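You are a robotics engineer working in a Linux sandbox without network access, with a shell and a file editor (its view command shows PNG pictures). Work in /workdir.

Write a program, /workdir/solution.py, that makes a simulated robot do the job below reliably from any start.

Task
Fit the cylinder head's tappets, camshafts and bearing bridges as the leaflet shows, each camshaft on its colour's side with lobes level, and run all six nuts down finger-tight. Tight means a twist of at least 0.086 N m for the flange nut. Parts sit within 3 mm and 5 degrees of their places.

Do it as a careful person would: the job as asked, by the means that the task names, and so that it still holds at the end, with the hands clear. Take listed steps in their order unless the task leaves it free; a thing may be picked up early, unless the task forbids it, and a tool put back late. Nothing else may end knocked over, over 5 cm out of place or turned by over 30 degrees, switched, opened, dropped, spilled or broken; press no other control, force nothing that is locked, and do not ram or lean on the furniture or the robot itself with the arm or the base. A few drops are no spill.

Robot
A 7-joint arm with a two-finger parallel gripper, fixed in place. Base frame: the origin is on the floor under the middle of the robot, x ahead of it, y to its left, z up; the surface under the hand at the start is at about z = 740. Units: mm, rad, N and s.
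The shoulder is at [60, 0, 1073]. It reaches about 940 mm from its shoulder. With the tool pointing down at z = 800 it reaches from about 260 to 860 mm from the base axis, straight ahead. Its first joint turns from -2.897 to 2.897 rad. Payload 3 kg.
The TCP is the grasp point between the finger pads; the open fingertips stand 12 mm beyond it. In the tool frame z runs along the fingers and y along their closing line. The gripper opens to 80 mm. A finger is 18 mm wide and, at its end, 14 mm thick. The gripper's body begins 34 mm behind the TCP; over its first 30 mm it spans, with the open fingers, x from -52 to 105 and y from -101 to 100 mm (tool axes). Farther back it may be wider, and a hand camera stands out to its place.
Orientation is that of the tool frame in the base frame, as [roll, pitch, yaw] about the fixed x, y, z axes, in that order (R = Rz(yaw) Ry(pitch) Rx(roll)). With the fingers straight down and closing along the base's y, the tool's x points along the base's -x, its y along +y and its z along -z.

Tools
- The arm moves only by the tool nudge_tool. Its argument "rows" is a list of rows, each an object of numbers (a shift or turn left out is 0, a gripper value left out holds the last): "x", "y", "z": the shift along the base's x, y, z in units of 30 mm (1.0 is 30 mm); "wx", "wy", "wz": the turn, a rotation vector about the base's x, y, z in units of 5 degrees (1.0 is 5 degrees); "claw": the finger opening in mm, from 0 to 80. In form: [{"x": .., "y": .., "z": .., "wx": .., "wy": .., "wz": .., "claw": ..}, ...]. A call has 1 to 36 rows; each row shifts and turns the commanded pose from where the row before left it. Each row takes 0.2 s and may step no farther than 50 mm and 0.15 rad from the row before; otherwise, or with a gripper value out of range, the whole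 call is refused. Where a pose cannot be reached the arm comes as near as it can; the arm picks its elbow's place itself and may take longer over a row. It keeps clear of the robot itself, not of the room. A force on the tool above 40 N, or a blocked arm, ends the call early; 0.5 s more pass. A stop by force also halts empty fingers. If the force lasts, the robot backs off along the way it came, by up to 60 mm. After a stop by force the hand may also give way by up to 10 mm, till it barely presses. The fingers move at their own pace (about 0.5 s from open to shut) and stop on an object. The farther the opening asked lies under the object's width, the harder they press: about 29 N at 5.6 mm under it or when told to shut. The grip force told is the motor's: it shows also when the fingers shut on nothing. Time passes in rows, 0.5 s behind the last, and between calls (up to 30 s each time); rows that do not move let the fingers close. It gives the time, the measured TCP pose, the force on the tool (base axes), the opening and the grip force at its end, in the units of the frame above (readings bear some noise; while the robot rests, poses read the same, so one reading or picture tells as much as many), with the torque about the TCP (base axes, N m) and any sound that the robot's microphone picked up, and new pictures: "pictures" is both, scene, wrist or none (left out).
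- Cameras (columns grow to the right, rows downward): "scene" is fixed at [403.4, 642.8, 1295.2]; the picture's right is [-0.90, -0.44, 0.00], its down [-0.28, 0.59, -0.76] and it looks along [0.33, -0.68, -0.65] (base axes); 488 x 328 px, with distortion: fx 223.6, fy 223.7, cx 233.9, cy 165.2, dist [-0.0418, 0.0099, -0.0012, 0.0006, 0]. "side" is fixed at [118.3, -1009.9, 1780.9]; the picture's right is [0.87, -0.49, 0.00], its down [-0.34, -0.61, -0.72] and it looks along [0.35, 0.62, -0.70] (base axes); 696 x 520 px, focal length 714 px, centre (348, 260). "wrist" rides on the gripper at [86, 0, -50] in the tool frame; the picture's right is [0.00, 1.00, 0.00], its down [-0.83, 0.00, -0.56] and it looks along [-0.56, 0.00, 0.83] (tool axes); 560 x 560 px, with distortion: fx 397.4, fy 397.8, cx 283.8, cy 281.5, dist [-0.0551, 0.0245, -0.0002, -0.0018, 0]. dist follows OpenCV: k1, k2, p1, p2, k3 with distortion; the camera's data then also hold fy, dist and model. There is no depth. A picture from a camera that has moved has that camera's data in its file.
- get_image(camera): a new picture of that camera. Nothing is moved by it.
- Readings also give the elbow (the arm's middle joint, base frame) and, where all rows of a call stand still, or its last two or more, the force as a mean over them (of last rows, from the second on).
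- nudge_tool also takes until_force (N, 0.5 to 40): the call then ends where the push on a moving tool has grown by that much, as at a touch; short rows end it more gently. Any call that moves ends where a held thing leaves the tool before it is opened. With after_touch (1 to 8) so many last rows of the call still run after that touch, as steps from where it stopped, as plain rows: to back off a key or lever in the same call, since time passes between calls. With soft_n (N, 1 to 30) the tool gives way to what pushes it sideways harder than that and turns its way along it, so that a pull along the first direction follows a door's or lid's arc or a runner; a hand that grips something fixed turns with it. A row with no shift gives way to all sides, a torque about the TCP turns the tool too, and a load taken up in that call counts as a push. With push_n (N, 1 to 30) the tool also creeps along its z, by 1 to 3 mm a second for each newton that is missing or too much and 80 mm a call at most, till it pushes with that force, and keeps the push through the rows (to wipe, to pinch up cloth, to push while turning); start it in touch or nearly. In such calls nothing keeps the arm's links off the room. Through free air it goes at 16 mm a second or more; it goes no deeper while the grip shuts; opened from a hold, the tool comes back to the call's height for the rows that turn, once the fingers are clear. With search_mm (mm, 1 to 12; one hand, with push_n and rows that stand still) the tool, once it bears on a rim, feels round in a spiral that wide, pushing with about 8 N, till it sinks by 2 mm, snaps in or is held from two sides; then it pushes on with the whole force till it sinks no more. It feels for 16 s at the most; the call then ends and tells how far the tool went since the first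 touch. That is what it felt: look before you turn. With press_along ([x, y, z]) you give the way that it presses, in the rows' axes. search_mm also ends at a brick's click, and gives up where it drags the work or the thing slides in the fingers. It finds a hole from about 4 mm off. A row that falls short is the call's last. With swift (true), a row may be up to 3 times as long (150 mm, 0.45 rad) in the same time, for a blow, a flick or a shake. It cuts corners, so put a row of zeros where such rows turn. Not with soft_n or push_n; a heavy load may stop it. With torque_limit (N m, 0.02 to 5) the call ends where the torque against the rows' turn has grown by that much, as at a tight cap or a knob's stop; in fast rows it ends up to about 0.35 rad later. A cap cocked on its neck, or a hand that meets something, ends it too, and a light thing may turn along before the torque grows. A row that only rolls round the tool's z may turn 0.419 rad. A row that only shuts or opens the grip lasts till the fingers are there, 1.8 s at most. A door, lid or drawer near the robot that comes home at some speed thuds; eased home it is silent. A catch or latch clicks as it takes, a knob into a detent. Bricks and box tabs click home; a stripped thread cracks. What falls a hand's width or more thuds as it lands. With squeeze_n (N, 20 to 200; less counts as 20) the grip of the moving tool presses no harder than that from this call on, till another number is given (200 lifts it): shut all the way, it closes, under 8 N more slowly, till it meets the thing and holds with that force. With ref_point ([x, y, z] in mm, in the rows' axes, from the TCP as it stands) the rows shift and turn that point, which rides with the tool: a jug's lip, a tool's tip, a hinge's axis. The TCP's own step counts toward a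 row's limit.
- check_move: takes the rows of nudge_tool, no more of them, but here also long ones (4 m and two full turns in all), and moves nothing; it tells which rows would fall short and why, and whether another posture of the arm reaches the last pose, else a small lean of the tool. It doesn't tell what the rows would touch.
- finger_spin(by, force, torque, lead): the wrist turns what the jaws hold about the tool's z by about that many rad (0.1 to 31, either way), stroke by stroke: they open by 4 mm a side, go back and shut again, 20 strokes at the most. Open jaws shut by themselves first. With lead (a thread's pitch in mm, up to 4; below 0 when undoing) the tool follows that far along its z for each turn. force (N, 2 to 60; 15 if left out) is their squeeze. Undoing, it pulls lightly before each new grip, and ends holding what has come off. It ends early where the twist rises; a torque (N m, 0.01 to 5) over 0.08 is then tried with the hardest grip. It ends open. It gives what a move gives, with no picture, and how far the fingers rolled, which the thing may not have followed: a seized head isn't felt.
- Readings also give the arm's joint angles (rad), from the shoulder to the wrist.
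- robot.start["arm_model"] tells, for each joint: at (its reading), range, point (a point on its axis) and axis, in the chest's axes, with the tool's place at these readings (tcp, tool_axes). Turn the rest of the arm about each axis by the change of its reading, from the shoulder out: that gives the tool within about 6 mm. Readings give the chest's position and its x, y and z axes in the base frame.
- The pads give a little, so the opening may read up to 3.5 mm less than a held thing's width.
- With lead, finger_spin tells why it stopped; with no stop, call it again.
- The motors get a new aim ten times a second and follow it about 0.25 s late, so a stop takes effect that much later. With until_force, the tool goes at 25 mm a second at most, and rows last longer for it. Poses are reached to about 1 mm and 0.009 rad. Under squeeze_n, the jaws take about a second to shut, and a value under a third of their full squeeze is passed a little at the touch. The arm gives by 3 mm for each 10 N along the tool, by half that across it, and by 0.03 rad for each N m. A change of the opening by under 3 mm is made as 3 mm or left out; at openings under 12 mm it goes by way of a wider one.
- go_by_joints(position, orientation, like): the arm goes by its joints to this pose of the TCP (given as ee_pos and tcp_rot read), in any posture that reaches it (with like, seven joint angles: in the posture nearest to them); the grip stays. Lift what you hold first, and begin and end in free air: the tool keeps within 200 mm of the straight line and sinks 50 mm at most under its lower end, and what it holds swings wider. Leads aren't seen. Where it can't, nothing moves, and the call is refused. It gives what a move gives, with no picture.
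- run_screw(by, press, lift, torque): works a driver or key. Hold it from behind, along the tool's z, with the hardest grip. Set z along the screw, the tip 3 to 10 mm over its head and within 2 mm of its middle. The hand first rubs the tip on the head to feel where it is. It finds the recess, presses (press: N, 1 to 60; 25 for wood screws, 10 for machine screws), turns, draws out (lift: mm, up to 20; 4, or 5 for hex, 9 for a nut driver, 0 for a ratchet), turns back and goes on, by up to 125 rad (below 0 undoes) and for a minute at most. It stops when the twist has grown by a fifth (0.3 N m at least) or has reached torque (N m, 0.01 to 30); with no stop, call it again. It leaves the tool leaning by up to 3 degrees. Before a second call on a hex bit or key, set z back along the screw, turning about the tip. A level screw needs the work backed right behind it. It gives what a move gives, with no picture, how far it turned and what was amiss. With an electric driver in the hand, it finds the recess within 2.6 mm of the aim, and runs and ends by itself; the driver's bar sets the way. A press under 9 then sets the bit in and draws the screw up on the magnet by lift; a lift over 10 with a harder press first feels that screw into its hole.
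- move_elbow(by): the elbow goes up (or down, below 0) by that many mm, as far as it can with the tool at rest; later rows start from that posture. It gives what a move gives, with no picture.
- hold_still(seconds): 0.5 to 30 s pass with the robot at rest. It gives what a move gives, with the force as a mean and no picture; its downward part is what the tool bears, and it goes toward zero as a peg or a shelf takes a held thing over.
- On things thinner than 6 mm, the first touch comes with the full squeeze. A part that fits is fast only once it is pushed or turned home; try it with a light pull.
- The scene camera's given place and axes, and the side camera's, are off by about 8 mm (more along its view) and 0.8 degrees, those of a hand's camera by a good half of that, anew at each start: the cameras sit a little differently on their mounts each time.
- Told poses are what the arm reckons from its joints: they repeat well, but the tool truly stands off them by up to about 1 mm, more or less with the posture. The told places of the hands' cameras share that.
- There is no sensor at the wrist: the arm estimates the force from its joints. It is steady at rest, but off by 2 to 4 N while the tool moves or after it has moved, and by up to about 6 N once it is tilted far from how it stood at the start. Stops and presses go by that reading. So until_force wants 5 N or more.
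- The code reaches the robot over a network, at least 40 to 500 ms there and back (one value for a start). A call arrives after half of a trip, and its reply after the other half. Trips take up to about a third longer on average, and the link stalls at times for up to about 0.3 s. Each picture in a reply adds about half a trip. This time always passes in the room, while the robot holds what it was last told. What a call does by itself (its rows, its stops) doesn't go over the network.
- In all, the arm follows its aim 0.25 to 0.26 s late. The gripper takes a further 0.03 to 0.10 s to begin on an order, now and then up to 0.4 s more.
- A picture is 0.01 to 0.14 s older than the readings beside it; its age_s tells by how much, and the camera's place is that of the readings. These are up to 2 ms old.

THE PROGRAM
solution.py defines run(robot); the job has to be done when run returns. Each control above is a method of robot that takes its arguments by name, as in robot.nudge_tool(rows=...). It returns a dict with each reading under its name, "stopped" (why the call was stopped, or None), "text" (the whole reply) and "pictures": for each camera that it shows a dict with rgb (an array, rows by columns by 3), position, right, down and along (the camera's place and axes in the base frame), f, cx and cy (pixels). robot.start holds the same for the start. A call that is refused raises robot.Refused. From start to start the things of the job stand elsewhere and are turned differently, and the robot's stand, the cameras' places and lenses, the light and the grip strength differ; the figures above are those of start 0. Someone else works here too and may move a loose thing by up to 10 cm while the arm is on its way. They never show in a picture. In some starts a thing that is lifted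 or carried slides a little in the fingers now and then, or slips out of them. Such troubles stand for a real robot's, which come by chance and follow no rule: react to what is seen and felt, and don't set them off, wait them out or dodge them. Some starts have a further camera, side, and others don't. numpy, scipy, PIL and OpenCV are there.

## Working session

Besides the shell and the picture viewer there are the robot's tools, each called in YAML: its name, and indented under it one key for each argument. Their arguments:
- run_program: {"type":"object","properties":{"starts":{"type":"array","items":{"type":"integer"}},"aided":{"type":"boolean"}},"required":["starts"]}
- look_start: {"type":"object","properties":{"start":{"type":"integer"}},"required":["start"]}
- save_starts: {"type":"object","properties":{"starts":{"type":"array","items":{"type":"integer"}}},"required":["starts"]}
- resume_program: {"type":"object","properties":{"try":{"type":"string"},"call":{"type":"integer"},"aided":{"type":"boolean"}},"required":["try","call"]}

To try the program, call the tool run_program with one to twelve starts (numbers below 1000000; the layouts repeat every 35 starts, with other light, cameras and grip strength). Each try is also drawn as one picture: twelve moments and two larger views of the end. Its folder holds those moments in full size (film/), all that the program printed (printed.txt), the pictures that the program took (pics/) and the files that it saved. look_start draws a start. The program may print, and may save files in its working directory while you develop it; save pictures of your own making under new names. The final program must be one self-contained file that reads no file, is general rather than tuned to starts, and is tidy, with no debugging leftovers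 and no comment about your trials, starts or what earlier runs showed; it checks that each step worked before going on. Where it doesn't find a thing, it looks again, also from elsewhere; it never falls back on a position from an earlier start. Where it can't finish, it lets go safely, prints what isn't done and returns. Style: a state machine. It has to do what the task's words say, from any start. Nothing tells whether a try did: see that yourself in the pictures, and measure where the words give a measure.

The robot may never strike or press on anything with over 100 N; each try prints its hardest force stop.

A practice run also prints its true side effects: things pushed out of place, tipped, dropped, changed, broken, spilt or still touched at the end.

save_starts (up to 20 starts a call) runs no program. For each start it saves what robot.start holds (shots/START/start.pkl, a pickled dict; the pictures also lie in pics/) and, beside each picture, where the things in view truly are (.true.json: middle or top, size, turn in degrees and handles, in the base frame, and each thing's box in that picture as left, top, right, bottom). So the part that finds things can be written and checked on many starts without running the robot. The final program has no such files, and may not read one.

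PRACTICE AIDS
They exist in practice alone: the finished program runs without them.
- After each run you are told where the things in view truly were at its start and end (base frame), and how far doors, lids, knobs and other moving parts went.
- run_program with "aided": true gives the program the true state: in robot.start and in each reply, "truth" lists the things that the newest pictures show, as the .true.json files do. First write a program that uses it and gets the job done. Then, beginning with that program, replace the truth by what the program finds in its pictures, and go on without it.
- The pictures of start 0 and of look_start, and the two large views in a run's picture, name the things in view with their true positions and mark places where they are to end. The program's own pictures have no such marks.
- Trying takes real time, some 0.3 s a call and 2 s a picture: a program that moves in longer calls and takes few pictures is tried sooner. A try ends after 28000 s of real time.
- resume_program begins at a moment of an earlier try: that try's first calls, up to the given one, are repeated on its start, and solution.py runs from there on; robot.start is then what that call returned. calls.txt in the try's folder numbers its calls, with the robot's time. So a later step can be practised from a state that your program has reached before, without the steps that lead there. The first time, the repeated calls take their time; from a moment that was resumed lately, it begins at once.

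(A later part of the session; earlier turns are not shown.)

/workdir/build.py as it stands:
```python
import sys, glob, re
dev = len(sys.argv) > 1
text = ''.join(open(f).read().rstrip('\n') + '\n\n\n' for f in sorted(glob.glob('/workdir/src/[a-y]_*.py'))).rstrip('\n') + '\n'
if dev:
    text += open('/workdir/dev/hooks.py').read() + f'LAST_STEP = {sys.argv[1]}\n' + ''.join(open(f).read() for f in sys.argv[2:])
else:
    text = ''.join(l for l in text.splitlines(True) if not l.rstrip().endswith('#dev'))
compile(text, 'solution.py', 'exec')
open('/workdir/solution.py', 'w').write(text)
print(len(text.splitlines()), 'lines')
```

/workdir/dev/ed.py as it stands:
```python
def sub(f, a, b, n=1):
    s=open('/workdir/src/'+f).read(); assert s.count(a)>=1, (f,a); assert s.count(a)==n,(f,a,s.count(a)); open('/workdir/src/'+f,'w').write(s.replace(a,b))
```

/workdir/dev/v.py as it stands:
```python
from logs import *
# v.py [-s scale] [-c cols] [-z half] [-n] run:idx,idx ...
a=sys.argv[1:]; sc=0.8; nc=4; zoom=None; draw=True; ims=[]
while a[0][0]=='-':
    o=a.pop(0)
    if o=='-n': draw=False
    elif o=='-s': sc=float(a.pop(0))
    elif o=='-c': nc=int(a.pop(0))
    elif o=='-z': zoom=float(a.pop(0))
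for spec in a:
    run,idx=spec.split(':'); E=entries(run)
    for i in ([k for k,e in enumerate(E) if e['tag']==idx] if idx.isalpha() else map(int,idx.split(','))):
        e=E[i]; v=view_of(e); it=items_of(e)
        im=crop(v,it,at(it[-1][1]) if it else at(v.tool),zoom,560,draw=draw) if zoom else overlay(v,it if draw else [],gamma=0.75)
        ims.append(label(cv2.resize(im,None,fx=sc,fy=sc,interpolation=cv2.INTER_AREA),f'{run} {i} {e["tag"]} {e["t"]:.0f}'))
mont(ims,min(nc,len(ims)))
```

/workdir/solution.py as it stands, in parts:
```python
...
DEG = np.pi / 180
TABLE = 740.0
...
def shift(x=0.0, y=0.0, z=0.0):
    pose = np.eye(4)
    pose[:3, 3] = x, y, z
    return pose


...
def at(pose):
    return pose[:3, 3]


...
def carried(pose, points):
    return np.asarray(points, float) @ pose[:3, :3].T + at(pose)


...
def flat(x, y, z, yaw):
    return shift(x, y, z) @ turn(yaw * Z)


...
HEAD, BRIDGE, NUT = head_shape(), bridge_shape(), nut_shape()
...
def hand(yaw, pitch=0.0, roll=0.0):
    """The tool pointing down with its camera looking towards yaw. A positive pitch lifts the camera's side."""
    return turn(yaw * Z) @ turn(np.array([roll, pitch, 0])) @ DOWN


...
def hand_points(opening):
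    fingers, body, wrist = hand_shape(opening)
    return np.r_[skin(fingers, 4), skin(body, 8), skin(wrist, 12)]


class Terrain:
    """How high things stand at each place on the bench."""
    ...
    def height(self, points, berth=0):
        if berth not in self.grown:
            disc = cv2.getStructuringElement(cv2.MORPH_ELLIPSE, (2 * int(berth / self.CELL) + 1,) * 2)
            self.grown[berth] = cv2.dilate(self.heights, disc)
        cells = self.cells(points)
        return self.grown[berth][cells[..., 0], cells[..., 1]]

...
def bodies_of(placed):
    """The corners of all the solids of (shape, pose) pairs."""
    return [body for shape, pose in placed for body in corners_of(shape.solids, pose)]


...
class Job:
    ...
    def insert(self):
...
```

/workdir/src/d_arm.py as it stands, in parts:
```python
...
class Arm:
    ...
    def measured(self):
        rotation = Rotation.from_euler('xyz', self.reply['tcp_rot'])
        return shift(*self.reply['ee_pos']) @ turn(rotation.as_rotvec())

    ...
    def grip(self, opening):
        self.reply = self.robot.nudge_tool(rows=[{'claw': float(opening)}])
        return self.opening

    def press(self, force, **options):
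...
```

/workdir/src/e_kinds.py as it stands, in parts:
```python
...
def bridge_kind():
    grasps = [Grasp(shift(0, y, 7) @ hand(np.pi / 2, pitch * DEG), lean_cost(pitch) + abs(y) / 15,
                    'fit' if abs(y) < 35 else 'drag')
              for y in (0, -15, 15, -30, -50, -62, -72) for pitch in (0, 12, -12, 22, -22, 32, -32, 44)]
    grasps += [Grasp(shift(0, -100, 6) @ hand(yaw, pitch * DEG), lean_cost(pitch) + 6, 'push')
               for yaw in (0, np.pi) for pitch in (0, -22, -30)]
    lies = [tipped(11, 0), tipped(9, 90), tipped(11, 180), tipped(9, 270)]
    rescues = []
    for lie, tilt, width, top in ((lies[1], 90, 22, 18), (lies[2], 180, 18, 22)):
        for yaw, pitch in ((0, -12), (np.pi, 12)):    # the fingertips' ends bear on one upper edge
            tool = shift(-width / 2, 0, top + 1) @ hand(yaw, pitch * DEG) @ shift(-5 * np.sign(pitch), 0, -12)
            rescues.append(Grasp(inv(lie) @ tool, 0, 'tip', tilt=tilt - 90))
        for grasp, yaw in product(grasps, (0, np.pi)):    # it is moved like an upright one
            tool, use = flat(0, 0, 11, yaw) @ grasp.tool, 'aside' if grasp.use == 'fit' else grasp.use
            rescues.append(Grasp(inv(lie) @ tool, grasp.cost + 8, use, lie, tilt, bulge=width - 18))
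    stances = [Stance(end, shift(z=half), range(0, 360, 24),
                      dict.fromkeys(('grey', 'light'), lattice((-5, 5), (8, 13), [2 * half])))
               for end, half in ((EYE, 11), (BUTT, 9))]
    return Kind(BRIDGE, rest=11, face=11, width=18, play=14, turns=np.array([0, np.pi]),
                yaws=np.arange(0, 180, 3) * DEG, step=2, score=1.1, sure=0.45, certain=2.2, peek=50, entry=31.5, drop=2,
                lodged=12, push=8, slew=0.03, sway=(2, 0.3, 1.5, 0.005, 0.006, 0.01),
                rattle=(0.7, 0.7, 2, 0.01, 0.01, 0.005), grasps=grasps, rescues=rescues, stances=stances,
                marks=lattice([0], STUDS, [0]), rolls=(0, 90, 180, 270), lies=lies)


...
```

```bash
cd /workdir && sed -n 1,167p src/b_shapes.py | sed -n '/^def head_shape/,/^def bridge_shape/p' | head -70; python3 dev/v.py -s 0.9 -c 2 042_start517:79,104 2>&1 | tail -2
```

```text
def head_shape():
    studs = [Prism(ring(3.95, x, y), WALL_TOP, STUD_TOP) for x in WALLS for y in STUDS]
    walls = [block(x - 9, x + 9, y0, y1, 0, WALL_TOP)
             for x in WALLS for y0, y1 in ((-81, -51), (-29, 29), (51, 81))]
    saddles = [block(x - 9, x + 9, -51, 51, 0, 13) for x in WALLS]
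    body = [block(-111, 111, -85, 85, -100, -1.2), block(109, 135, -14, 14, -58, -29),
            block(-100, 100, -92, 92, -80, -25), block(-112, 112, -88, 88, -100, -78),
            block(-110, -72, -116, 116, -100, -90), block(72, 110, -116, 116, -100, -90)]
    curves = [wall.rim(WALL_TOP, 7) for wall in walls]
    curves += [circle(11.2, 0, 4, x) for x in (-50, 50)]
    spots = {'dark': []}
    for colour, y in SIDES.items():
        curves += [circle(BUCKET[colour] + 0.5, -1.1, 4, x, y) for x in BORES]
        spots['dark'] += [dots(8, 0, x, y) for x in BORES]
        label = np.sign(y) * 73.45
        curves += [trace(lifted(oblong(x - 34, x + 34, label - 7.5, label + 7.5), 0.3), 6) for x in (-50, 50)]
        spots[colour] = [np.array([[x, label + dy, 0] for x in (-78, -72, -28, -22, 22, 28, 72, 78)
                                   for dy in (-4, 4)])]
    return Shape('head', studs + walls + saddles + body, curves, studs, spots, 4)


def tappet_shape(colour):
    radius = BUCKET[colour]
    body = Prism(ring(radius), -13, 13)
    curves = [circle(6, 13.3, 1.5), circle(radius - 2.7, 13.3, 1.8)] + [circle(radius, z, 3) for z in (-1.7, 1.3)]
    curves += [circle(radius - 0.15, z, 3) for z in (-12.85, 12.85)]
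    spots = {colour: [dots(3.5, 13.3)], 'grey': [dots(radius - 4.8, 13.3)]}
    return Shape(colour + ' tappet', [body], curves, [body], spots, 3)


def camshaft_shape(colour):
    def length(outline, x0, x1):
        return Prism(outline, x0, x1, ALONG_X)

    shaft = length(ring(11), -111.3, 112.5)
    collar, hub = length(ring(16), -88.6, -85), length(ring(16), -128, -111.3)
    sprocket = length(ring(28.5), -132, -127)
    lobes = [length(hull(ring(15), ring(7, np.sign(x) * 16, 0, 24)), x - 6, x + 6) for x in BORES]
    curves = [solid.rim(end, 4) for solid in lobes + [collar] for end in (solid.z0, solid.z1)]
    curves += [hub.rim(hub.z1, 4), shaft.rim(shaft.z1, 4)]
    curves += [traced_in(ALONG_X, circle(11.1, x, 4)) for x in (-58, -42, 42, 58)]
    spots = {colour: [carried(ALONG_X, dots(11.2, x)) for x in (-54, -50, -46, 46, 50, 54)]}
    return Shape(colour + ' camshaft', [shaft, collar, hub, sprocket] + lobes, curves,
                 [shaft, hub] + lobes, spots, 3.5)


def bridge_shape():
```

View /workdir/pics/a.png

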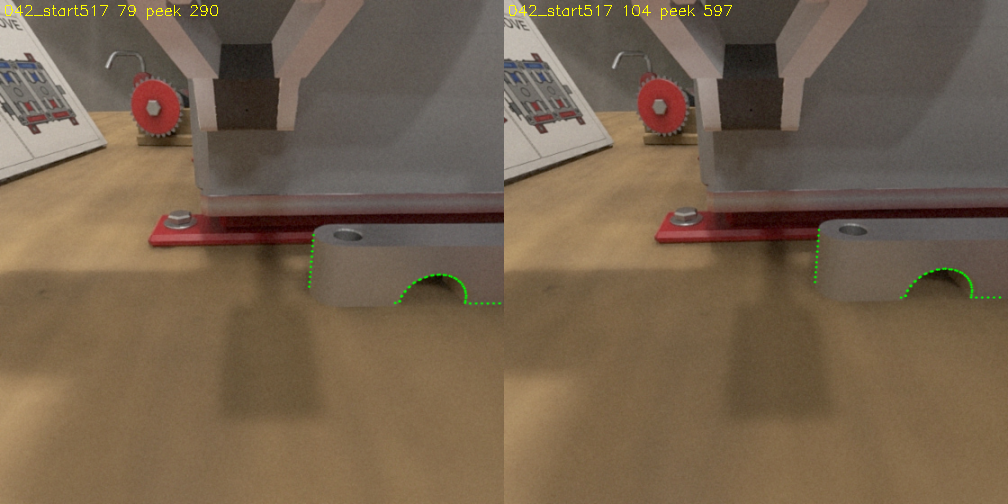

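```bash
cd /workdir && grep -n "17\.\|16\.52" runs/042_start517/notes.txt | grep -i "force\|touch" | head -5; sed -n 295,300p runs/042_start517/notes.txt | cut -c1-200; grep -n "^29[0-9]" runs/042_start517/notes.txt | cut -c1-260 | head; cat > dev/t_517.py <<'EOF'
import sys; sys.path.insert(0, '/workdir')
import numpy as np
from solution import *
head = shift(0, 0, TABLE + 100)
part = head @ flat(-138.4, -32.8, -89, np.pi + 0.02)
for dx in (0, -2.8):
  for up in (17, 0):
    tool = shift(dx, 0, up) @ part @ shift(0, -100, 6) @ hand(0, -30 * DEG)
    pts = hand_points(0)
    w = carried(tool, pts)
    t = Terrain(bodies_of([(HEAD, head)]))
    out = []
    for berth in (0, 2, 4, 6, 10):
        h = w[:, 2] - t.height(w, berth)
        k = h.argmin()
        out.append(f'{berth}: {h[k]:.1f} tool{np.round(pts[k])} head{np.round(w[k] - at(head))}')
    print(dx, up, *out, sep='\n   ')
EOF
python3 dev/t_517.py
```

```text
282 == APPROACH
290 peek q0.80 [-1.2  0.   0.9][ 0.   0.  -0.8]
290   # 79 peek
290 == GRASP
295 down 16.52 [ -8.3   0.7 -14.3][-0.1 -0.2  0. ]
296 MISSED bridge [-138.4  -32.8  -88.1]
296:290 peek q0.80 [-1.2  0.   0.9][ 0.   0.  -0.8]
297:290   # 79 peek
298:290 == GRASP
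299:295 down 16.52 [ -8.3   0.7 -14.3][-0.1 -0.2  0. ]
300:296 MISSED bridge [-138.4  -32.8  -88.1]
301:296 == LOOK_AGAIN
0
   17
   0: -123.1 tool[121.   0. -68.] head[ -2.  70. -68.]
   2: -123.1 tool[121.   0. -68.] head[ -2.  70. -68.]
   4: -123.6 tool[116.   0. -64.] head[ -8.  70. -68.]
   6: -123.6 tool[116.   0. -64.] head[ -8.  70. -68.]
   10: -123.6 tool[116.  -7. -64.] head[ -8.  77. -68.]
0
   0
   0: -140.1 tool[121.   0. -68.] head[ -2.  70. -85.]
   2: -140.1 tool[121.   0. -68.] head[ -2.  70. -85.]
   4: -140.6 tool[116.   0. -64.] head[ -8.  70. -85.]
   6: -140.6 tool[116.   0. -64.] head[ -8.  70. -85.]
   10: -140.6 tool[116.  -7. -64.] head[ -8.  77. -85.]
-2.8
   17
   0: -123.1 tool[121.   0. -68.] head[ -4.  70. -68.]
   2: -123.1 tool[121.   0. -68.] head[ -4.  70. -68.]
   4: -123.1 tool[121.   0. -68.] head[ -4.  70. -68.]
   6: -123.6 tool[116.   0. -64.] head[-11.  70. -68.]
   10: -123.6 tool[116.  -7. -64.] head[-11.  77. -68.]
-2.8
   0
   0: -140.1 tool[121.   0. -68.] head[ -4.  70. -85.]
   2: -140.1 tool[121.   0. -68.] head[ -4.  70. -85.]
   4: -140.1 tool[121.   0. -68.] head[ -4.  70. -85.]
   6: -140.6 tool[116.   0. -64.] head[-11.  70. -85.]
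   10: -140.6 tool[116.  -7. -64.] head[-11.  77. -85.]
```

```bash
cd /workdir && sed -i 's/hand(0, -30 \* DEG)/hand(np.pi, -30 * DEG)/' dev/t_517.py && python3 dev/t_517.py | head -13; sed -n 1,12p runs/042_start517/calls.txt | cut -c1-200; grep -n " 29[0-9]\.\| 60[01]\." runs/042_start517/calls.txt | cut -c1-220 | head
```

```text
0
   17
   0: 19.9 tool[ 9. -4. 12.] head[-143.   63.  -81.]
   2: 19.9 tool[ 9. -4. 12.] head[-143.   63.  -81.]
   4: 19.9 tool[ 9. -4. 12.] head[-143.   63.  -81.]
   6: -25.4 tool[-53.  15. -44.] head[-117.   82.   -1.]
   10: -25.4 tool[-53.  15. -44.] head[-117.   82.   -1.]
0
   0
   0: 2.9 tool[ 9. -4. 12.] head[-143.   63.  -98.]
   2: 2.9 tool[ 9. -4. 12.] head[-143.   63.  -98.]
   4: 2.9 tool[ 9. -4. 12.] head[-143.   63.  -98.]
   6: -42.4 tool[-53.  15. -44.] head[-117.   82.  -18.]
1 13.3 s check_move
2 16.3 s nudge_tool
3 16.4 s get_image
4 18.6 s check_move
5 20.1 s nudge_tool
6 20.2 s get_image
7 20.4 s check_move
8 22.4 s nudge_tool
9 22.5 s get_image
10 22.8 s check_move
11 25.3 s nudge_tool
12 25.4 s get_image
197:197 290.0 s get_image
198:198 291.0 s nudge_tool
199:199 293.5 s nudge_tool
200:200 294.6 s nudge_tool
201:201 295.8 s nudge_tool
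202:202 296.1 s check_move
203:203 299.5 s nudge_tool
204:204 299.6 s get_image
205:205 299.8 s check_move
306:306 600.7 s nudge_tool
```

```bash
cd /workdir && python3 - <<'EOF'
import sys; sys.path.insert(0,'dev')
from ed import sub
sub('d_arm.py', """        self.reply = self.robot.nudge_tool(rows=[{'claw': float(opening)}])
        return self.opening
""", """        for _ in range(2):    # a stop by force halts the fingers
            self.reply = self.robot.nudge_tool(rows=[{'claw': float(opening)}])
            if not self.reply['stopped']:
                break
            self.aim = self.measured()
""")
sub('e_kinds.py', "for yaw in (0, np.pi) for pitch in (0, -22, -30)]", "for yaw in (0, np.pi) for pitch in (0, -22, -34)]")
EOF
python3 build.py 6 && sed -n 1,60p dev/t_plan.py | head -70
```

```text
2211 lines
from core import *
H,TR=pickle.load(open('dev/lay.pkl','rb'))
class R: pass
def build(s):
    r=R(); r.start=pickle.load(open(f'shots/{s}/start.pkl','rb')); arm=Arm(r)
    yaw=heading(H[s][:,0]); loc=carried(turn(-yaw*Z),at(H[s])); loc[:2]=np.round(loc[:2]/25)*25; loc[2]=840; head=flat(*carried(turn(yaw*Z),loc),yaw)
    b=Bench(arm,head)
    for t in TR[s]:
        n=t['name']; k=TAPPET_KINDS['blue' if 'wide' in n else 'red'] if 'tappet' in n else CAMSHAFT_KINDS[n.split()[0]] if 'cam' in n else BRIDGE_KIND if 'bridge' in n else NUT_KIND
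        p=flat(*t['centre'][:2],740+k.rest,t['yaw']*DEG)@shift(12 if 'cam' in n else 0); b.loose.append(Part(k,p))
        if 'cam' in n: b.racks[k]=p
    return b
if __name__=='__main__':
  for s in map(int,sys.argv[1:]):
    b=build(s); out=[]; t=time.time()
    for it in range(30):
        op=[x for x in b.seats if not x.filled]
        if not op: break
        seats=[x for x in op if x.step==op[0].step]; parts=[p for p in b.loose if any(p.kind is x.kind for x in seats)]
        m=b.best_move(seats) if parts else None
        if m is None:
            if parts: out.append(f'STUCK {parts[0].kind.name} {[carried(inv(b.head),at(p.pose))[:2].round() for p in parts]}')
            for x in seats: x.filled=True
            b.loose=[p for p in b.loose if p not in parts]; continue
        a=np.array(attitude(m.pick))/DEG
        if m.cost>14: out.append(f"{m.part.kind.name}{carried(inv(b.head),at(m.part.pose))[:2].round()} c{m.cost:.1f} p{a[1]:.0f} r{a[2]:.0f} y{at(m.grasp.tool)[1]:.0f} "+('' if m.seat else 'ASIDE '+m.grasp.use))
        k=m.part.kind
        if 'cam' in k.name and (m.cost>3 or not m.grasp.bulge): out.append(f'CAM c{m.cost:.1f} b{m.grasp.bulge:.1f} r{a[2]:.0f}')
        ov=shift(z=k.peek)@m.pick
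        if b.arm.route(ov,b.terrain(),hand_points(round(k.to_take(m.grasp)))) is None: out.append(f'NOWAY pick {k.name} {b.arm.stretch(ov):.0f}')
        lo=min(b.arm.stretch(ov),b.arm.stretch(shift(z=k.peek)@m.place))
        if lo<215: out.append(f'low {k.name} {lo:.0f}')
        b.arm.aim=shift(z=k.peek-15)@m.pick; b.loose.remove(m.part)
        if m.grasp.use not in('drag','push') and b.arm.route(shift(z=k.entry+7 if m.seat else 20)@m.place,b.terrain(),np.r_[hand_points(round(k.width+m.grasp.bulge)),carried(m.held,k.shape.skin)]) is None: out.append(f'NOWAY place {k.name}')
        if m.seat: m.seat.filled=True
        else: m.part.pose=m.place@m.held; b.loose.append(m.part)
        b.arm.aim=shift(z=k.peek)@m.place
    if out: print(s,round(time.time()-t),'; '.join(out)[:420],flush=True)
```

```bash
cd /workdir && (timeout 550 python3 dev/t_plan.py 27 28 19 30 7 > /tmp/p1.txt 2>&1 &  timeout 550 python3 dev/t_plan.py 0 1 2 3 4 5 6 8 9 10 11 12 13 15 > /tmp/p2.txt 2>&1; wait); cat /tmp/p1.txt /tmp/p2.txt | cut -c1-330
```

```text
27 4 bridge[-140.  -33.] c17.3 p-22 r-0 y-72 ASIDE drag
28 4 bridge[-145.  -14.] c21.7 p-34 r-0 y-100 ASIDE push
19 6 bridge[-147.  -33.] c18.3 p-12 r-0 y-72 ASIDE drag; low nut 211
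30 4 bridge[-141.  -81.] c22.2 p-22 r0 y-72 ASIDE drag; low bridge 205
6 4 CAM c3.1 b15.7 r-12
12 4 CAM c3.2 b15.7 r-12
```

```bash
cd /workdir && python3 build.py && awk 'length>120' solution.py | wc -l; python3 -m pyflakes solution.py 2>&1 | head; grep -n "#dev\|note(\|keep(\|open(\|pickle\|LAST_STEP\|truth" solution.py; sed -n 1,175p solution.py
```

```text
2123 lines
0
python3.13: No module named pyflakes
"""Fits a cylinder head's tappets, camshafts, bearing bridges and nuts.

Units are mm, rad, N and s. Poses are 4 x 4 matrices. In the head's frame x runs along the
camshafts away from the sprockets, y towards the inlet side and z up from the deck.
"""
from contextlib import suppress
from dataclasses import dataclass, field
from enum import Enum, auto
from functools import cache
from itertools import islice, product

import cv2
import numpy as np
from numpy.linalg import inv, norm
from scipy import ndimage, optimize, signal
from scipy.spatial import ConvexHull
from scipy.spatial.transform import Rotation

X, Y, Z = np.eye(3)
DEG = np.pi / 180
TABLE = 740.0
DECK = TABLE + 100


# ---------------------------------------------------------------- geometry

def unit(v):
    return v / (norm(v, axis=-1, keepdims=True) + 1e-12)


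def wrap(angle, period=2 * np.pi):
    return (angle + period / 2) % period - period / 2


def heading(v):
    return np.arctan2(v[1], v[0])


def shift(x=0.0, y=0.0, z=0.0):
    pose = np.eye(4)
    pose[:3, 3] = x, y, z
    return pose


def turn(vector, about=(0, 0, 0)):
    """The rotation by a rotation vector about a point."""
    pose = np.eye(4)
    pose[:3, :3] = Rotation.from_rotvec(vector).as_matrix()
    pose[:3, 3] = about - pose[:3, :3] @ about
    return pose


def turn_of(pose):
    return Rotation.from_matrix(pose[:3, :3]).as_rotvec()


def at(pose):
    return pose[:3, 3]


def alike(pose, other, distance, angle):
    return norm(at(pose) - at(other)) < distance and norm(turn_of(pose @ inv(other))) < angle


def carried(pose, points):
    return np.asarray(points, float) @ pose[:3, :3].T + at(pose)


def frame(position, x_axis, y_axis, z_axis):
    axes = Rotation.from_matrix(np.array([x_axis, y_axis, z_axis], float).T)
    return shift(*position) @ turn(axes.as_rotvec())


def flat(x, y, z, yaw):
    return shift(x, y, z) @ turn(yaw * Z)


def ring(radius, x=0.0, y=0.0, corners=48):
    angles = np.arange(corners) * 2 * np.pi / corners
    return np.c_[x + radius * np.cos(angles), y + radius * np.sin(angles)]


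def oblong(x0, x1, y0, y1):
    return np.array([[x0, y0], [x1, y0], [x1, y1], [x0, y1]], float)


def hull(*outlines):
    points = np.concatenate(outlines)
    return points[ConvexHull(points).vertices]


def lifted(outline, z):
    return np.c_[outline, np.full(len(outline), float(z))]


def trace(corners, pitch, closed=True):
    """Points with their tangents along a polyline, as an array of n x 2 x 3."""
    corners = np.r_[corners, corners[:1]] if closed else np.asarray(corners)
    sides = np.diff(corners, axis=0)
    ends = np.cumsum(norm(sides, axis=1))
    count = max(2, int(ends[-1] / pitch))
    runs = (np.arange(count) + 0.5) * ends[-1] / count
    side = np.searchsorted(ends, runs)
    tangents = unit(sides[side])
    return np.stack([corners[side + 1] - tangents * (ends[side] - runs)[:, None], tangents], 1)


def traced_in(pose, curve):
    return np.stack([carried(pose, curve[:, 0]), curve[:, 1] @ pose[:3, :3].T], 1)


class Prism:
    """A convex outline (anticlockwise) drawn out from z0 to z1 of its own frame."""

    def __init__(self, outline, z0, z1, pose=np.eye(4)):
        self.outline, self.z0, self.z1, self.pose = outline, z0, z1, pose
        self.corners = carried(pose, np.r_[lifted(outline, z0), lifted(outline, z1)])
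        self.inverse = inv(pose)
        self.faces = self.outward(outline)
        coarse = outline[::1 + len(outline) // 25]
        sides = self.outward(coarse)
        self.normals = np.r_[lifted(sides, 0), [Z, -Z]]
        self.offsets = np.r_[(sides * coarse).sum(1), z1, -z0]

    @staticmethod
    def outward(outline):
        sides = np.roll(outline, -1, 0) - outline
        return unit(np.c_[sides[:, 1], -sides[:, 0]])

    def rim(self, z, pitch):
        return traced_in(self.pose, trace(lifted(self.outline, z), pitch))

    def flanks(self, eye, pitch):
        """The lines along the prism that bound it as seen from the eye."""
        facing = (self.faces * (carried(self.inverse, eye)[:2] - self.outline)).sum(1) > 0
        lines = [trace([[*corner, self.z0 + 0.7], [*corner, self.z1 - 0.7]], pitch, False)
                 for corner in self.outline[facing != np.roll(facing, 1)]]
        return [traced_in(self.pose, line) for line in lines]

    def hides(self, points, eye, grown=-0.2):
        points, eye = carried(self.inverse, points), carried(self.inverse, eye)
        room = self.offsets + grown - points @ self.normals.T
        rate = (eye - points) @ self.normals.T
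        rate[np.abs(rate) < 1e-9] = 1e-9
        enters = np.where(rate < 0, room / rate, 0).max(1)
        leaves = np.where(rate > 0, room / rate, 1).min(1)
        return leaves > np.maximum(enters, 0)


def block(x0, x1, y0, y1, z0, z1):
    return Prism(oblong(x0, x1, y0, y1), z0, z1)


def corners_of(solids, pose):
    return [carried(pose, solid.corners) for solid in solids]


def skin(solids, pitch):
    """Points all over the surfaces of solids."""
    points = []
    for solid in solids:
        rim = np.r_[trace(lifted(solid.outline, 0), pitch)[:, 0, :2], solid.outline[::1 + len(solid.outline) // 9]]
        layers = [lifted(rim, z) for z in np.linspace(solid.z0, solid.z1, 2 + int((solid.z1 - solid.z0) / pitch))]
        grid = np.mgrid[tuple(slice(low, high, pitch) for low, high in zip(rim.min(0), rim.max(0)))].reshape(2, -1).T
        inside = grid[np.all(grid @ solid.normals[:-2, :2].T < solid.offsets[:-2], 1)]
        layers += [lifted(inside, solid.z0), lifted(inside, solid.z1)]
        points.append(carried(solid.pose, np.concatenate(layers)))
    return np.concatenate(points)


# ---------------------------------------------------------------- the things' shapes

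class Shape:
    """A thing's solids, the edges that show on it and spots of known tint, in its own frame.
```

```bash
cd /workdir && sed -n 1,78p src/b_shapes.py; sed -n '/^def nut_shape/,$p' src/b_shapes.py
```

```text
# ---------------------------------------------------------------- the things' shapes

class Shape:
    """A thing's solids, the edges that show on it and spots of known tint, in its own frame.

    `rounds` are solids whose flanks show. `sides` are (normal, curves) pairs: the edges that show instead
    when that side faces the eye.
    """

    def __init__(self, name, solids, curves, rounds=(), spots=None, pitch=2.0, sides=()):
        self.name, self.solids, self.rounds, self.pitch, self.sides = name, solids, rounds, pitch, sides
        self.curves = np.concatenate(curves)
        self.spots = spots or {}
        self.corners = np.concatenate([solid.corners for solid in solids])
        self.radius = norm(self.corners, axis=1).max()
        self.skin = skin(solids, 8)

    def hides(self, points, eye, grown=-0.2):
        return np.any([solid.hides(points, eye, grown) for solid in self.solids], 0)

    def edges(self, eye):
        flanks = [line for solid in self.rounds for line in solid.flanks(eye, self.pitch)]
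        sides = [curve for normal, curves in self.sides if normal @ unit(eye) > 0.6 for curve in curves]
        edges = np.concatenate((sides or [self.curves]) + flanks)
        return edges[~self.hides(edges[:, 0], eye)]


@dataclass(eq=False)
class Stance:
    """A way in which a shape may come to lie: its pose over its support, and spots of known tint on and round it."""
    shape: Shape
    pose: np.ndarray
    yaws: range
    spots: dict


def circle(radius, z, pitch, x=0.0, y=0.0):
    return trace(lifted(ring(radius, x, y), z), pitch)


def dots(radius, z, x=0.0, y=0.0):
    return lifted(ring(radius, x, y, 10), z)


def lattice(xs, ys, zs):
    return np.array(list(product(xs, ys, zs)), float)


WALLS = (-100, 0, 100)
WALL_TOP = 24
BORES = (-69, -31, 31, 69)
SIDES = {'blue': 40, 'red': -40}
STUDS = (-69, 69)
STUD_TOP = 55.5
BUCKET = {'blue': 16.0, 'red': 14.0}
ALONG_X, ALONG_Y = frame((0, 0, 0), Y, Z, X), frame((0, 0, 0), Z, X, Y)


def head_shape():
    studs = [Prism(ring(3.95, x, y), WALL_TOP, STUD_TOP) for x in WALLS for y in STUDS]
    walls = [block(x - 9, x + 9, y0, y1, 0, WALL_TOP)
             for x in WALLS for y0, y1 in ((-81, -51), (-29, 29), (51, 81))]
    saddles = [block(x - 9, x + 9, -51, 51, 0, 13) for x in WALLS]
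    body = [block(-111, 111, -85, 85, -100, -1.2), block(109, 135, -14, 14, -58, -29),
            block(-100, 100, -92, 92, -80, -25), block(-112, 112, -88, 88, -100, -78),
            block(-110, -72, -116, 116, -100, -90), block(72, 110, -116, 116, -100, -90)]
    curves = [wall.rim(WALL_TOP, 7) for wall in walls]
    curves += [circle(11.2, 0, 4, x) for x in (-50, 50)]
    spots = {'dark': []}
    for colour, y in SIDES.items():
        curves += [circle(BUCKET[colour] + 0.5, -1.1, 4, x, y) for x in BORES]
        spots['dark'] += [dots(8, 0, x, y) for x in BORES]
        label = np.sign(y) * 73.45
        curves += [trace(lifted(oblong(x - 34, x + 34, label - 7.5, label + 7.5), 0.3), 6) for x in (-50, 50)]
        spots[colour] = [np.array([[x, label + dy, 0] for x in (-78, -72, -28, -22, 22, 28, 72, 78)
                                   for dy in (-4, 4)])]
    return Shape('head', studs + walls + saddles + body, curves, studs, spots, 4)

def nut_shape():
    hexagon, flange = Prism(ring(7.55, corners=6), -4.5, 6), Prism(ring(8.45), -6, -4.5)
    curves = [hexagon.rim(6, 1.2), circle(4.25, 6, 1.5), flange.rim(-6, 1.5)]
    spots = {'dark': [dots(5.5, 6), dots(2, 6)], 'wood': [dots(15, -6)]}
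    return Shape('nut', [hexagon, flange], curves, [hexagon], spots, 1.5)


def hand_shape(opening):
    half = opening / 2
    fingers = [Prism(hull(oblong(s * half, s * (half + 14), -9, 12), oblong(s * (half + 8), s * (half + 27), -40, -34)),
                     -9.5, 9.5, ALONG_X) for s in (-1, 1)]
    body = [Prism(hull(oblong(-40, -34, -21, 21), oblong(-105, -85, -32, 32)), -102, 102, ALONG_Y),
            Prism(hull([(-51, 96), (-68, 121), (-93, 104), (-76, 78)]), -22, 22, ALONG_Y),
            Prism(hull([(-68, 90), (-82, 96), (-114, 35), (-98, 30)]), -8, 8, ALONG_Y),
            block(-53, -28, -22, 22, -92, -44)]
    wrist = [Prism(hull(ring(46, corners=12), oblong(-38, 38, -118, 0)), -160, -104),
             Prism(ring(52, corners=12), -270, -160)]
    return fingers, body, wrist


HEAD, BRIDGE, NUT = head_shape(), bridge_shape(), nut_shape()
BAND, EYE, BUTT = band_shape(), eye_shape(), butt_shape()
TAPPETS = {colour: tappet_shape(colour) for colour in SIDES}
CAMSHAFTS = {colour: camshaft_shape(colour) for colour in SIDES}
HEAD_BULK = block(-110, 110, -88, 88, -100, WALL_TOP + 2).corners
HUB = lattice((-123, -119, -115), (-8, 0, 8), [15])    # points on the top of a camshaft's hub
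RACK = [block(-114, 112, -26, 26, -42, -30)] + [block(x - 8, x + 8, -26, 26, -42, -1) for x in (-101, 100)]
```

```bash
cd /workdir && cat src/c_vision.py
```

```text
# ---------------------------------------------------------------- vision

MOUNT = frame((86.3, 0, -50.8), Y, (-0.827, 0, -0.5622), (-0.5622, 0, 0.827))
MOUNT_PLAY, HEAD_PLAY = (5, 5, 5, 0.01, 0.01, 0.01), (8, 8, 2, 0, 0, 0.05)
CLOSING_IN = (5, 4, 3, 3, 2, 2)    # how far from a shape's edges, in pixels, those of the picture are sought


class View:
    """One picture with its camera; for the hand's camera also the tool's pose and the fingers."""

    def __init__(self, picture, opening=None, correction=np.eye(4)):
        self.rgb = picture['rgb']
        self.tones = cv2.GaussianBlur(np.sqrt(self.rgb.astype(np.float32) + 8) * 16, (0, 0), 0.6)
        self.focal = np.array([picture['f'], picture.get('fy', picture['f'])])
        self.centre = np.array([picture['cx'], picture['cy']])
        self.lens = np.array(picture.get('dist', [0] * 5), float)
        self.told = frame(picture['position'], picture['right'], picture['down'], picture['along'])
        self.camera = self.told @ correction
        self.tool = self.told @ inv(MOUNT)
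        self.opening = opening  #dev
        self.fingers = self.silhouette(corners_of(hand_shape(opening)[0], self.tool) if opening is not None else ())

    def project(self, points):
        """Pixels of points, and whether they lie in the picture."""
        local = (points - at(self.camera)) @ self.camera[:3, :3]
        x, y = (np.clip(local[..., i] / np.maximum(local[..., 2], 1), -1.5, 1.5) for i in (0, 1))
        k1, k2, p1, p2, k3 = self.lens
        r = x * x + y * y
        gain = 1 + r * (k1 + r * (k2 + r * k3))
        pixels = np.stack([x * gain + 2 * p1 * x * y + p2 * (r + 2 * x * x),
                           y * gain + 2 * p2 * x * y + p1 * (r + 2 * y * y)], -1) * self.focal + self.centre
        size = np.array(self.rgb.shape[1::-1])
        return pixels, (local[..., 2] > 10) & np.all((pixels > 3) & (pixels < size - 4), -1)

    def silhouette(self, bodies):
        """A mask of the pixels that show convex bodies, which are given by their corners."""
        mask = np.zeros(self.rgb.shape[:2], np.uint8)
        for corners in bodies:
            outline = cv2.convexHull(self.project(corners)[0].astype(np.int32))
            cv2.fillConvexPoly(mask, outline, 1)
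            cv2.polylines(mask, [outline], True, 1, 7)
        return mask

    def blinded(self, pixels, blinds=()):
        """Which pixels show the fingers, or one of the convex bodies `blinds`."""
        return self.sample(self.fingers | self.silhouette(blinds) if blinds else self.fingers, pixels) > 0

    def shows(self, points, covers=()):
        """Which points are in the picture, and hidden neither by the fingers nor by (shape, pose) covers."""
        pixels, shown = self.project(points)
        shown &= ~self.blinded(pixels)
        for shape, pose in covers:
            if shown.any():
                back = inv(pose)
                shown[shown] = ~shape.hides(carried(back, points[shown]), carried(back, at(self.camera)), 0.3)
        return shown

    @staticmethod
    def sample(image, pixels):
        where = [pixels[..., 1], pixels[..., 0]]
        if image.ndim == 2:
            return ndimage.map_coordinates(image, where, order=0, mode='nearest')
        return np.stack([ndimage.map_coordinates(image[..., i], where, order=1, mode='nearest') for i in range(3)], -1)

    def edge_offsets(self, pixels, normals, reach):
        """Along each normal, the offset in pixels of the likeliest edge within reach, and its contrast."""
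        steps = np.arange(-reach - 1, reach + 1.01, 0.5)
        profile = self.sample(self.tones, pixels[:, None] + steps[None, :, None] * normals[:, None])
        slope = norm(profile[:, 2:] - profile[:, :-2], axis=2) / np.sqrt(3)
        peak = (slope[:, 1:-1] >= slope[:, :-2]) & (slope[:, 1:-1] > slope[:, 2:])
        merit = peak * slope[:, 1:-1] * np.exp(-(steps[2:-2] / reach) ** 2)
        best, rows = merit.argmax(1) + 1, np.arange(len(pixels))
        before, top, after = (slope[rows, best + i] for i in (-1, 0, 1))
        offsets = steps[best + 1] + 0.25 * (before - after) / np.minimum(before - 2 * top + after, -1e-6)
        return offsets, np.where(merit.max(1) > 0, top, 0)


def measure_edges(shape, pose, view, reach, covers):
    """Compares a shape's edges with a picture: points, pixels per mm across them, offsets and contrasts."""
    edges = traced_in(pose, shape.edges(carried(inv(pose), at(view.camera))))
    edges = edges[view.shows(edges[:, 0], covers)]
    points = edges[:, 0]
    pixels = view.project(points)[0]
    jacobian = np.stack([view.project(points + 0.05 * axis)[0] - pixels for axis in (X, Y, Z)], -1) / 0.05
    tangents = unit(np.einsum('nij,nj->ni', jacobian, edges[:, 1]))
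    normals = np.c_[-tangents[:, 1], tangents[:, 0]]
    offsets, contrasts = view.edge_offsets(pixels, normals, reach)
    return points, np.einsum('ni,nij->nj', normals, jacobian), offsets, contrasts


def weights_of(offsets, contrasts, reach):
    return (contrasts > 4) * np.minimum(contrasts / 16, 1) / (1 + (offsets / max(0.4, reach / 4)) ** 2)


def twist_rows(points, gradients, pose):
    """How the edge offsets change with a shift and a turn in the axes of a pose."""
    moments = np.cross(points - at(pose), gradients)
    return np.c_[gradients @ pose[:3, :3], moments @ pose[:3, :3]]


def twisted(twist):
    return shift(*twist[:3]) @ turn(twist[3:])


def fit(shape, pose, views, freedom, reaches, covers=(), pivot=None):
    """Moves a shape onto its edges in the pictures. Returns its pose and the share of its edges that are found.

    `freedom` gives how far each of the three shifts and three turns may be expected to go (0 holds it),
    in the frame `pivot`, which is the shape's own by default.
    """
    freedom, gone = np.asarray(freedom, float), np.zeros(6)
    pivot = pose if pivot is None else pivot
    riding = inv(pivot) @ pose
    found = np.zeros(0)
    for reach in reaches:
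        points, gradients, offsets, contrasts = (np.concatenate(column) for column in zip(
            *(measure_edges(shape, pivot @ riding, view, reach, covers) for view in views)))
        rows = twist_rows(points, gradients, pivot) * freedom
        weighted = rows.T * weights_of(offsets, contrasts, reach)
        step = np.linalg.solve(weighted @ rows + 2 * np.eye(6), weighted @ offsets - 2 * gone)
        gone += step
        pivot = pivot @ twisted(step * freedom)
        slack = 0.5 + 0.15 * norm(gradients, axis=1)
        found = (np.abs(offsets - rows @ step) < slack) * np.clip(contrasts / 4 - 0.7, 0, 1)
    return pivot @ riding, found.sum() / max(len(found), 0.25 * len(shape.curves))


def twists(x=(0,), y=(0,), z=(0,), roll=(0,), pitch=(0,), yaw=(0,)):
    """All combinations of some shifts and of some turns, which are given in degrees."""
    return np.array(list(product(x, y, z, roll, pitch, yaw))) * [1, 1, 1, DEG, DEG, DEG]


def best_first(findings):
    """Sorts tuples that begin with a score."""
    return sorted(findings, key=lambda finding: -finding[0])


def best_fit(shape, pose, views, freedom, starts, covers=(), pivot=None, reluctance=0.004):
    """The best of the fits that begin at a pose displaced by each of the twists `starts`, in the frame `pivot`.

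    Each mm of displacement counts against a fit as much as the share `reluctance` of its edges.
    """
    pivot = pose if pivot is None else pivot

    def tried(start, reaches):
        found, quality = fit(shape, start, views, freedom, reaches, covers, start @ inv(pose) @ pivot)
        change = inv(pivot) @ found @ inv(pose) @ pivot
        return quality - reluctance * norm(at(change)) - 0.15 * norm(turn_of(change)[:2]), found, quality

    rough = best_first(tried(pivot @ twisted(start) @ inv(pivot) @ pose, (7, 5, 3)) for start in starts)
    return best_first(tried(found, CLOSING_IN) for _, found, _ in rough[:4])[0][1:]


def reconcile(head, views):
    """Finds the head in each picture by itself. Then shifts it and the camera's mount so that the pictures agree."""
    marks = lifted(oblong(-80, 80, -60, 60), 10)
    yaws = heading(head[:, 0]) + np.arange(-8, 9, 2) * DEG
    sightings = []
    for view in views:
        pose = Plan([view], at(head), 200, 2).seek(HEAD, shift(z=DECK), yaws, 1)[0][1]
        pose = fit(HEAD, pose, [view], (4, 4, 6, 0.01, 0.01, 0.02), (6, 6, 5, 4, 3, 3, 2))[0]
        sightings.append(view.project(carried(pose, marks))[0])

    def misfit(values):
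        mount, moved = (values * np.r_[MOUNT_PLAY, HEAD_PLAY]).reshape(2, 6)
        for view in views:
            view.camera = view.told @ twisted(mount)
        shown = [view.project(carried(head @ twisted(moved), marks))[0] for view in views]
        return np.r_[np.ravel(shown) - np.ravel(sightings), 0.5 * values]

    values = optimize.least_squares(misfit, np.zeros(12), loss='soft_l1').x
    misfit(values)
    return head @ twisted(values[6:] * HEAD_PLAY)


def calibrate(head, marks, views, reaches):
    """Refines the head's pose and the way that the hand camera truly sits on its mount.

    `marks` are (shape, pose) of round things on the bench that serve as further landmarks.
    """
    correction = inv(views[0].told) @ views[0].camera
    poses = [head] + [pose for _, pose in marks]
    freedom = np.r_[MOUNT_PLAY, HEAD_PLAY, np.tile([3, 3, 0.3, 0, 0, 0], len(marks))]
    for reach in reaches:
        matrix, vector = np.eye(len(freedom)), np.zeros(len(freedom))
        vector[:6] = -np.r_[at(correction), turn_of(correction)] / freedom[:6]
        for view in views:
            for i, shape in enumerate([HEAD] + [shape for shape, _ in marks]):
                covers = [(HEAD, poses[0])] if i else []
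                points, gradients, offsets, contrasts = measure_edges(shape, poses[i], view, reach, covers)
                rows = np.zeros((len(points), len(freedom)))
                rows[:, :6] = -twist_rows(points, gradients, view.camera)
                rows[:, 6 * i + 6:6 * i + 12] = twist_rows(points, gradients, poses[i])
                rows *= freedom
                weighted = rows.T * weights_of(offsets, contrasts, reach)
                matrix += weighted @ rows
                vector += weighted @ offsets
        steps = (np.linalg.solve(matrix, vector) * freedom).reshape(-1, 6)
        correction = correction @ twisted(steps[0])
        poses = [pose @ twisted(step) for pose, step in zip(poses, steps[1:])]
        for view in views:
            view.camera = view.told @ correction
    return poses[0], correction


def tints(rgb, ground):
    """How far colours are blue, red, grey, wooden and dark against the ground's brightness, from 0 to 1."""
    r, g, b = np.moveaxis(rgb.astype(np.float32) + 6, -1, 0)
    return {'blue': np.clip(((b - r) / (b + r) - 0.08) / 0.15, 0, 1),
            'red': np.clip(((r - g) / (r + g) - 0.7 * np.abs(g - b) / (g + b) - 0.08) / 0.15, 0, 1),
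            'grey': np.clip((0.28 - (r - b) / (r + b)) / 0.12, 0, 1),
            'wood': np.clip(((r - b) / (r + b) - 0.12) / 0.1, 0, 1),
            'dark': np.clip((0.75 - g / (ground + 6)) / 0.3, 0, 1),
            'light': np.clip((g / (ground + 6) - 0.35) / 0.3, 0, 1)}


def greyness(points, views, covers):
    """How grey some points are in the pictures that show them, from 0 to 1."""
    colours = np.concatenate([view.sample(view.rgb, view.project(points[view.shows(points, covers)])[0])
                              for view in views])
    return tints(colours, 0)['grey'].sum() / max(1, len(colours))


class Plan:
    """The pictures laid onto a level plane: a grid of edge directions and tints in which shapes are sought."""

    def __init__(self, views, centre, half, step, blinds=()):
        self.step, self.z = step, centre[2]
        self.origin = np.array(centre[:2]) - half
        self.eye = np.mean([at(view.camera) for view in views], 0)
        run = np.arange(0, 2 * half, step)
        self.points = np.stack(np.broadcast_arrays(
            self.origin[0] + run[:, None], self.origin[1] + run[None, :], self.z), -1)
        self.seen, self.layers = np.zeros(self.points.shape[:2]), {}
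        for view in views:
            self.add(view, blinds)
        self.layers = {name: layer / np.maximum(self.seen, 1) for name, layer in self.layers.items()}

    def add(self, view, blinds):
        pixels, shown = view.project(self.points)
        shown &= ~view.blinded(pixels, blinds)
        if shown.sum() < 50:
            return
        pixels = pixels.astype(np.float32)
        spread = np.median(norm(np.diff(pixels, axis=0), axis=-1)[shown[1:]])
        rgb, tones = (cv2.remap(cv2.GaussianBlur(image, (0, 0), 0.3 + 0.35 * spread), pixels, None, cv2.INTER_LINEAR)
                      for image in (view.rgb, view.tones))
        slope = np.gradient(tones, axis=0) + 1j * np.gradient(tones, axis=1)
        energy = ndimage.gaussian_filter((np.abs(slope) ** 2).mean(-1), 0.7)
        floor = 6 + 4 * np.median(energy[shown])
        ground = ndimage.grey_closing(ndimage.uniform_filter(rgb[..., 1].astype(np.float32), 3), int(36 / self.step))
        layers = tints(rgb, ground)
        layers['edge'] = ndimage.gaussian_filter((slope ** 2).mean(-1), 0.7) / (energy + floor)
        for name, layer in layers.items():
            self.layers[name] = self.layers.get(name, 0) + layer * shown
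        self.seen += shown

    def covers(self, point, radius):
        """Whether the pictures show all the plane round a point."""
        cells = np.rint((point[:2] + ring(radius, corners=8) - self.origin) / self.step).astype(int)
        return bool(np.all((cells >= 0) & (cells < len(self.seen))) and self.seen[tuple(cells.T)].all())

    def match(self, shape, pose):
        """How well a shape, posed relative to the plane and seen from above, matches at each cell."""
        size = int((shape.radius + 12) * 1.5 / self.step)

        def stamp(points, values):
            cells = np.rint(points[:, :2] / self.step).astype(int)
            kernel = np.zeros((2 * size + 1,) * 2, type(values.flat[0]))
            np.add.at(kernel, tuple(np.clip(size - cells, 0, 2 * size).T), values / len(values))
            return kernel

        eye = carried(inv(pose), 1e4 * Z)
        edges = traced_in(pose, shape.edges(eye))
        kernel = stamp(edges[:, 0], -np.exp(-2j * heading(edges[:, 1].T)))
        score = signal.fftconvolve(self.layers['edge'], kernel, 'same').real
        for tint, spots in shape.spots.items():
            spots = np.concatenate(spots)
            spots = carried(pose, spots[~shape.hides(spots, eye)])
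            if len(spots):
                kernel = stamp(spots, np.full(len(spots), 0.7 / len(shape.spots)))
                score = score + signal.fftconvolve(self.layers[tint], kernel, 'same')
        return score

    def match_at(self, stance, yaw, places):
        """How well a shape in a stance matches at places off the plane. The plan has to be of one picture."""
        def behind(layer, points):
            x, y, z = (origins[:, i, None] + points[:, i].astype(np.float32) for i in range(3))
            scale = np.float32((self.z - self.eye[2]) / self.step) / np.minimum(z, -1)
            rows, columns = (np.clip(run * scale + np.float32(start), 0, len(self.seen) - 1).astype(np.int32)
                             for run, start in zip((x, y), (self.eye[:2] - self.origin) / self.step + 0.5))
            return self.layers[layer][rows, columns]

        origins, sight = (places - self.eye).astype(np.float32), self.eye - places.mean(0)
        pose = turn(yaw * Z) @ stance.pose
        edges = traced_in(pose, stance.shape.edges(carried(inv(pose), sight)))
        tangents = edges[:, 1] - edges[:, 1, 2:] * sight / sight[2]
        lines = (behind('edge', edges[:, 0]) @ -np.exp(-2j * heading(tangents.T))).real / max(1, len(edges))
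        tinted = [behind(tint, carried(turn(yaw * Z), spots)).mean(1) for tint, spots in stance.spots.items()]
        return lines + np.prod(tinted, 0)

    def seek(self, shape, rest, yaws, count):
        """The best matching poses of a shape with their scores. `rest` is its pose over the origin."""
        if not self.layers:
            return []
        scores = np.array([self.match(shape, flat(0, 0, -self.z, yaw) @ rest).astype(np.float32) for yaw in yaws])
        best = scores.max(0)
        peaks = np.argwhere(best == ndimage.maximum_filter(best, int(14 / self.step)))
        peaks = peaks[np.argsort(-best[tuple(peaks.T)])[:count]]
        return [(best[i, j], flat(*self.points[i, j, :2], 0, yaws[scores[:, i, j].argmax()]) @ rest) for i, j in peaks]


def sweep(stances, places, views, step, covers):
    """Tries small shapes at many places. Yields the best (score, pose) pairs of each stance and yaw."""
    tiles = np.unique(places // 100, axis=0, return_inverse=True)[1].ravel()
    batches, seen = [], np.zeros(len(places))
    for view in views:
        shown = view.shows(places + 12 * Z, covers)
        if shown.any():
            middle = places[shown].mean(0)
            plan = Plan([view], middle, 40 + min(400, 1.3 * np.abs(places[shown] - middle).max()), step)
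            batches += [(plan, shown & (tiles == tile)) for tile in np.unique(tiles[shown]) if plan.layers]
            seen += shown
    for stance in stances:
        for yaw in np.array(stance.yaws) * DEG:
            scores = np.zeros(len(places))
            for plan, chosen in batches:
                scores[chosen] += plan.match_at(stance, yaw, places[chosen]) / (seen[chosen] + 0.3)
            for _ in range(5):
                place, score = places[scores.argmax()], scores.max()
                scores[norm(places - place, axis=1) < 14] = 0
                if score > 0.3:
                    yield score, flat(*place, yaw) @ stance.pose


def other_things(views, head):
    """The leaflet and whatever else stands behind the head, as solids in the head's frame: where no wood shows."""
    grid = np.moveaxis(np.mgrid[-750:750:6, 120:520:6], 0, -1).astype(float)
    points = carried(head, np.concatenate([grid, np.full_like(grid[..., :1], -98)], -1))
    warmths = []
    for view in views:
        r, g, b = np.moveaxis(cv2.GaussianBlur(view.rgb, (0, 0), 1.5).astype(np.float32) + 3, -1, 0)
        warmths.append((r - b) / (r + b) * (r < 1.7 * g))
    wood = np.percentile(warmths, 70)
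    seen, bare = np.zeros((2,) + grid.shape[:2], bool)
    for view, warmth in zip(views, warmths):
        pixels, shown = view.project(points)
        shown &= ~view.blinded(pixels, [carried(head, HEAD_BULK)])
        wooden = cv2.morphologyEx((warmth > 0.75 * wood).astype(np.uint8), cv2.MORPH_OPEN, np.ones((13, 13)))
        bare |= shown & (view.sample(wooden, pixels) > 0)
        seen |= shown
    labels, count = ndimage.label(ndimage.binary_opening(seen & ~bare, np.ones((9, 9))))
    solids = []
    for mask in (labels == label for label in range(1, count + 1)):
        front = np.array([grid[i, mask[i].argmax()] for i in np.flatnonzero(mask.any(1))])
        if np.ptp(front[:, 0]) < 250 or np.median(front[:, 1]) > 380:
            solids.append(Prism(hull(grid[mask]), -100, 40))
            continue
        gap = len(front) // 3
        slope = np.median((front[gap:, 1] - front[:-gap, 1]) / (front[gap:, 0] - front[:-gap, 0]))
        foot = flat(0, np.median(front[:, 1] - slope * front[:, 0]) - 9, -100, np.arctan(slope))
        along = carried(inv(foot), lifted(front, -100))
        along = along[np.abs(along[:, 1]) < 30, 0]
        solids += [Prism(oblong(along.min() - 8, along.max() + 8, height * np.tan(30 * DEG), 260), 0, height + 18, foot)
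                   for height in range(0, 270, 18)]
    return solids
```

```bash
cd /workdir && mkdir -p old/src_043 && cp src/*.py old/src_043/ && cp solution.py old/solution_043.py && python3 -c "import solution; print('ok')" && ls runs | sed 's/.*start//' | sort -n | uniq | awk '$1>=523' | head; md5sum solution.py
```

```text
ok
8b73f879cad0b74d01e29e395a48398c  solution.py
```

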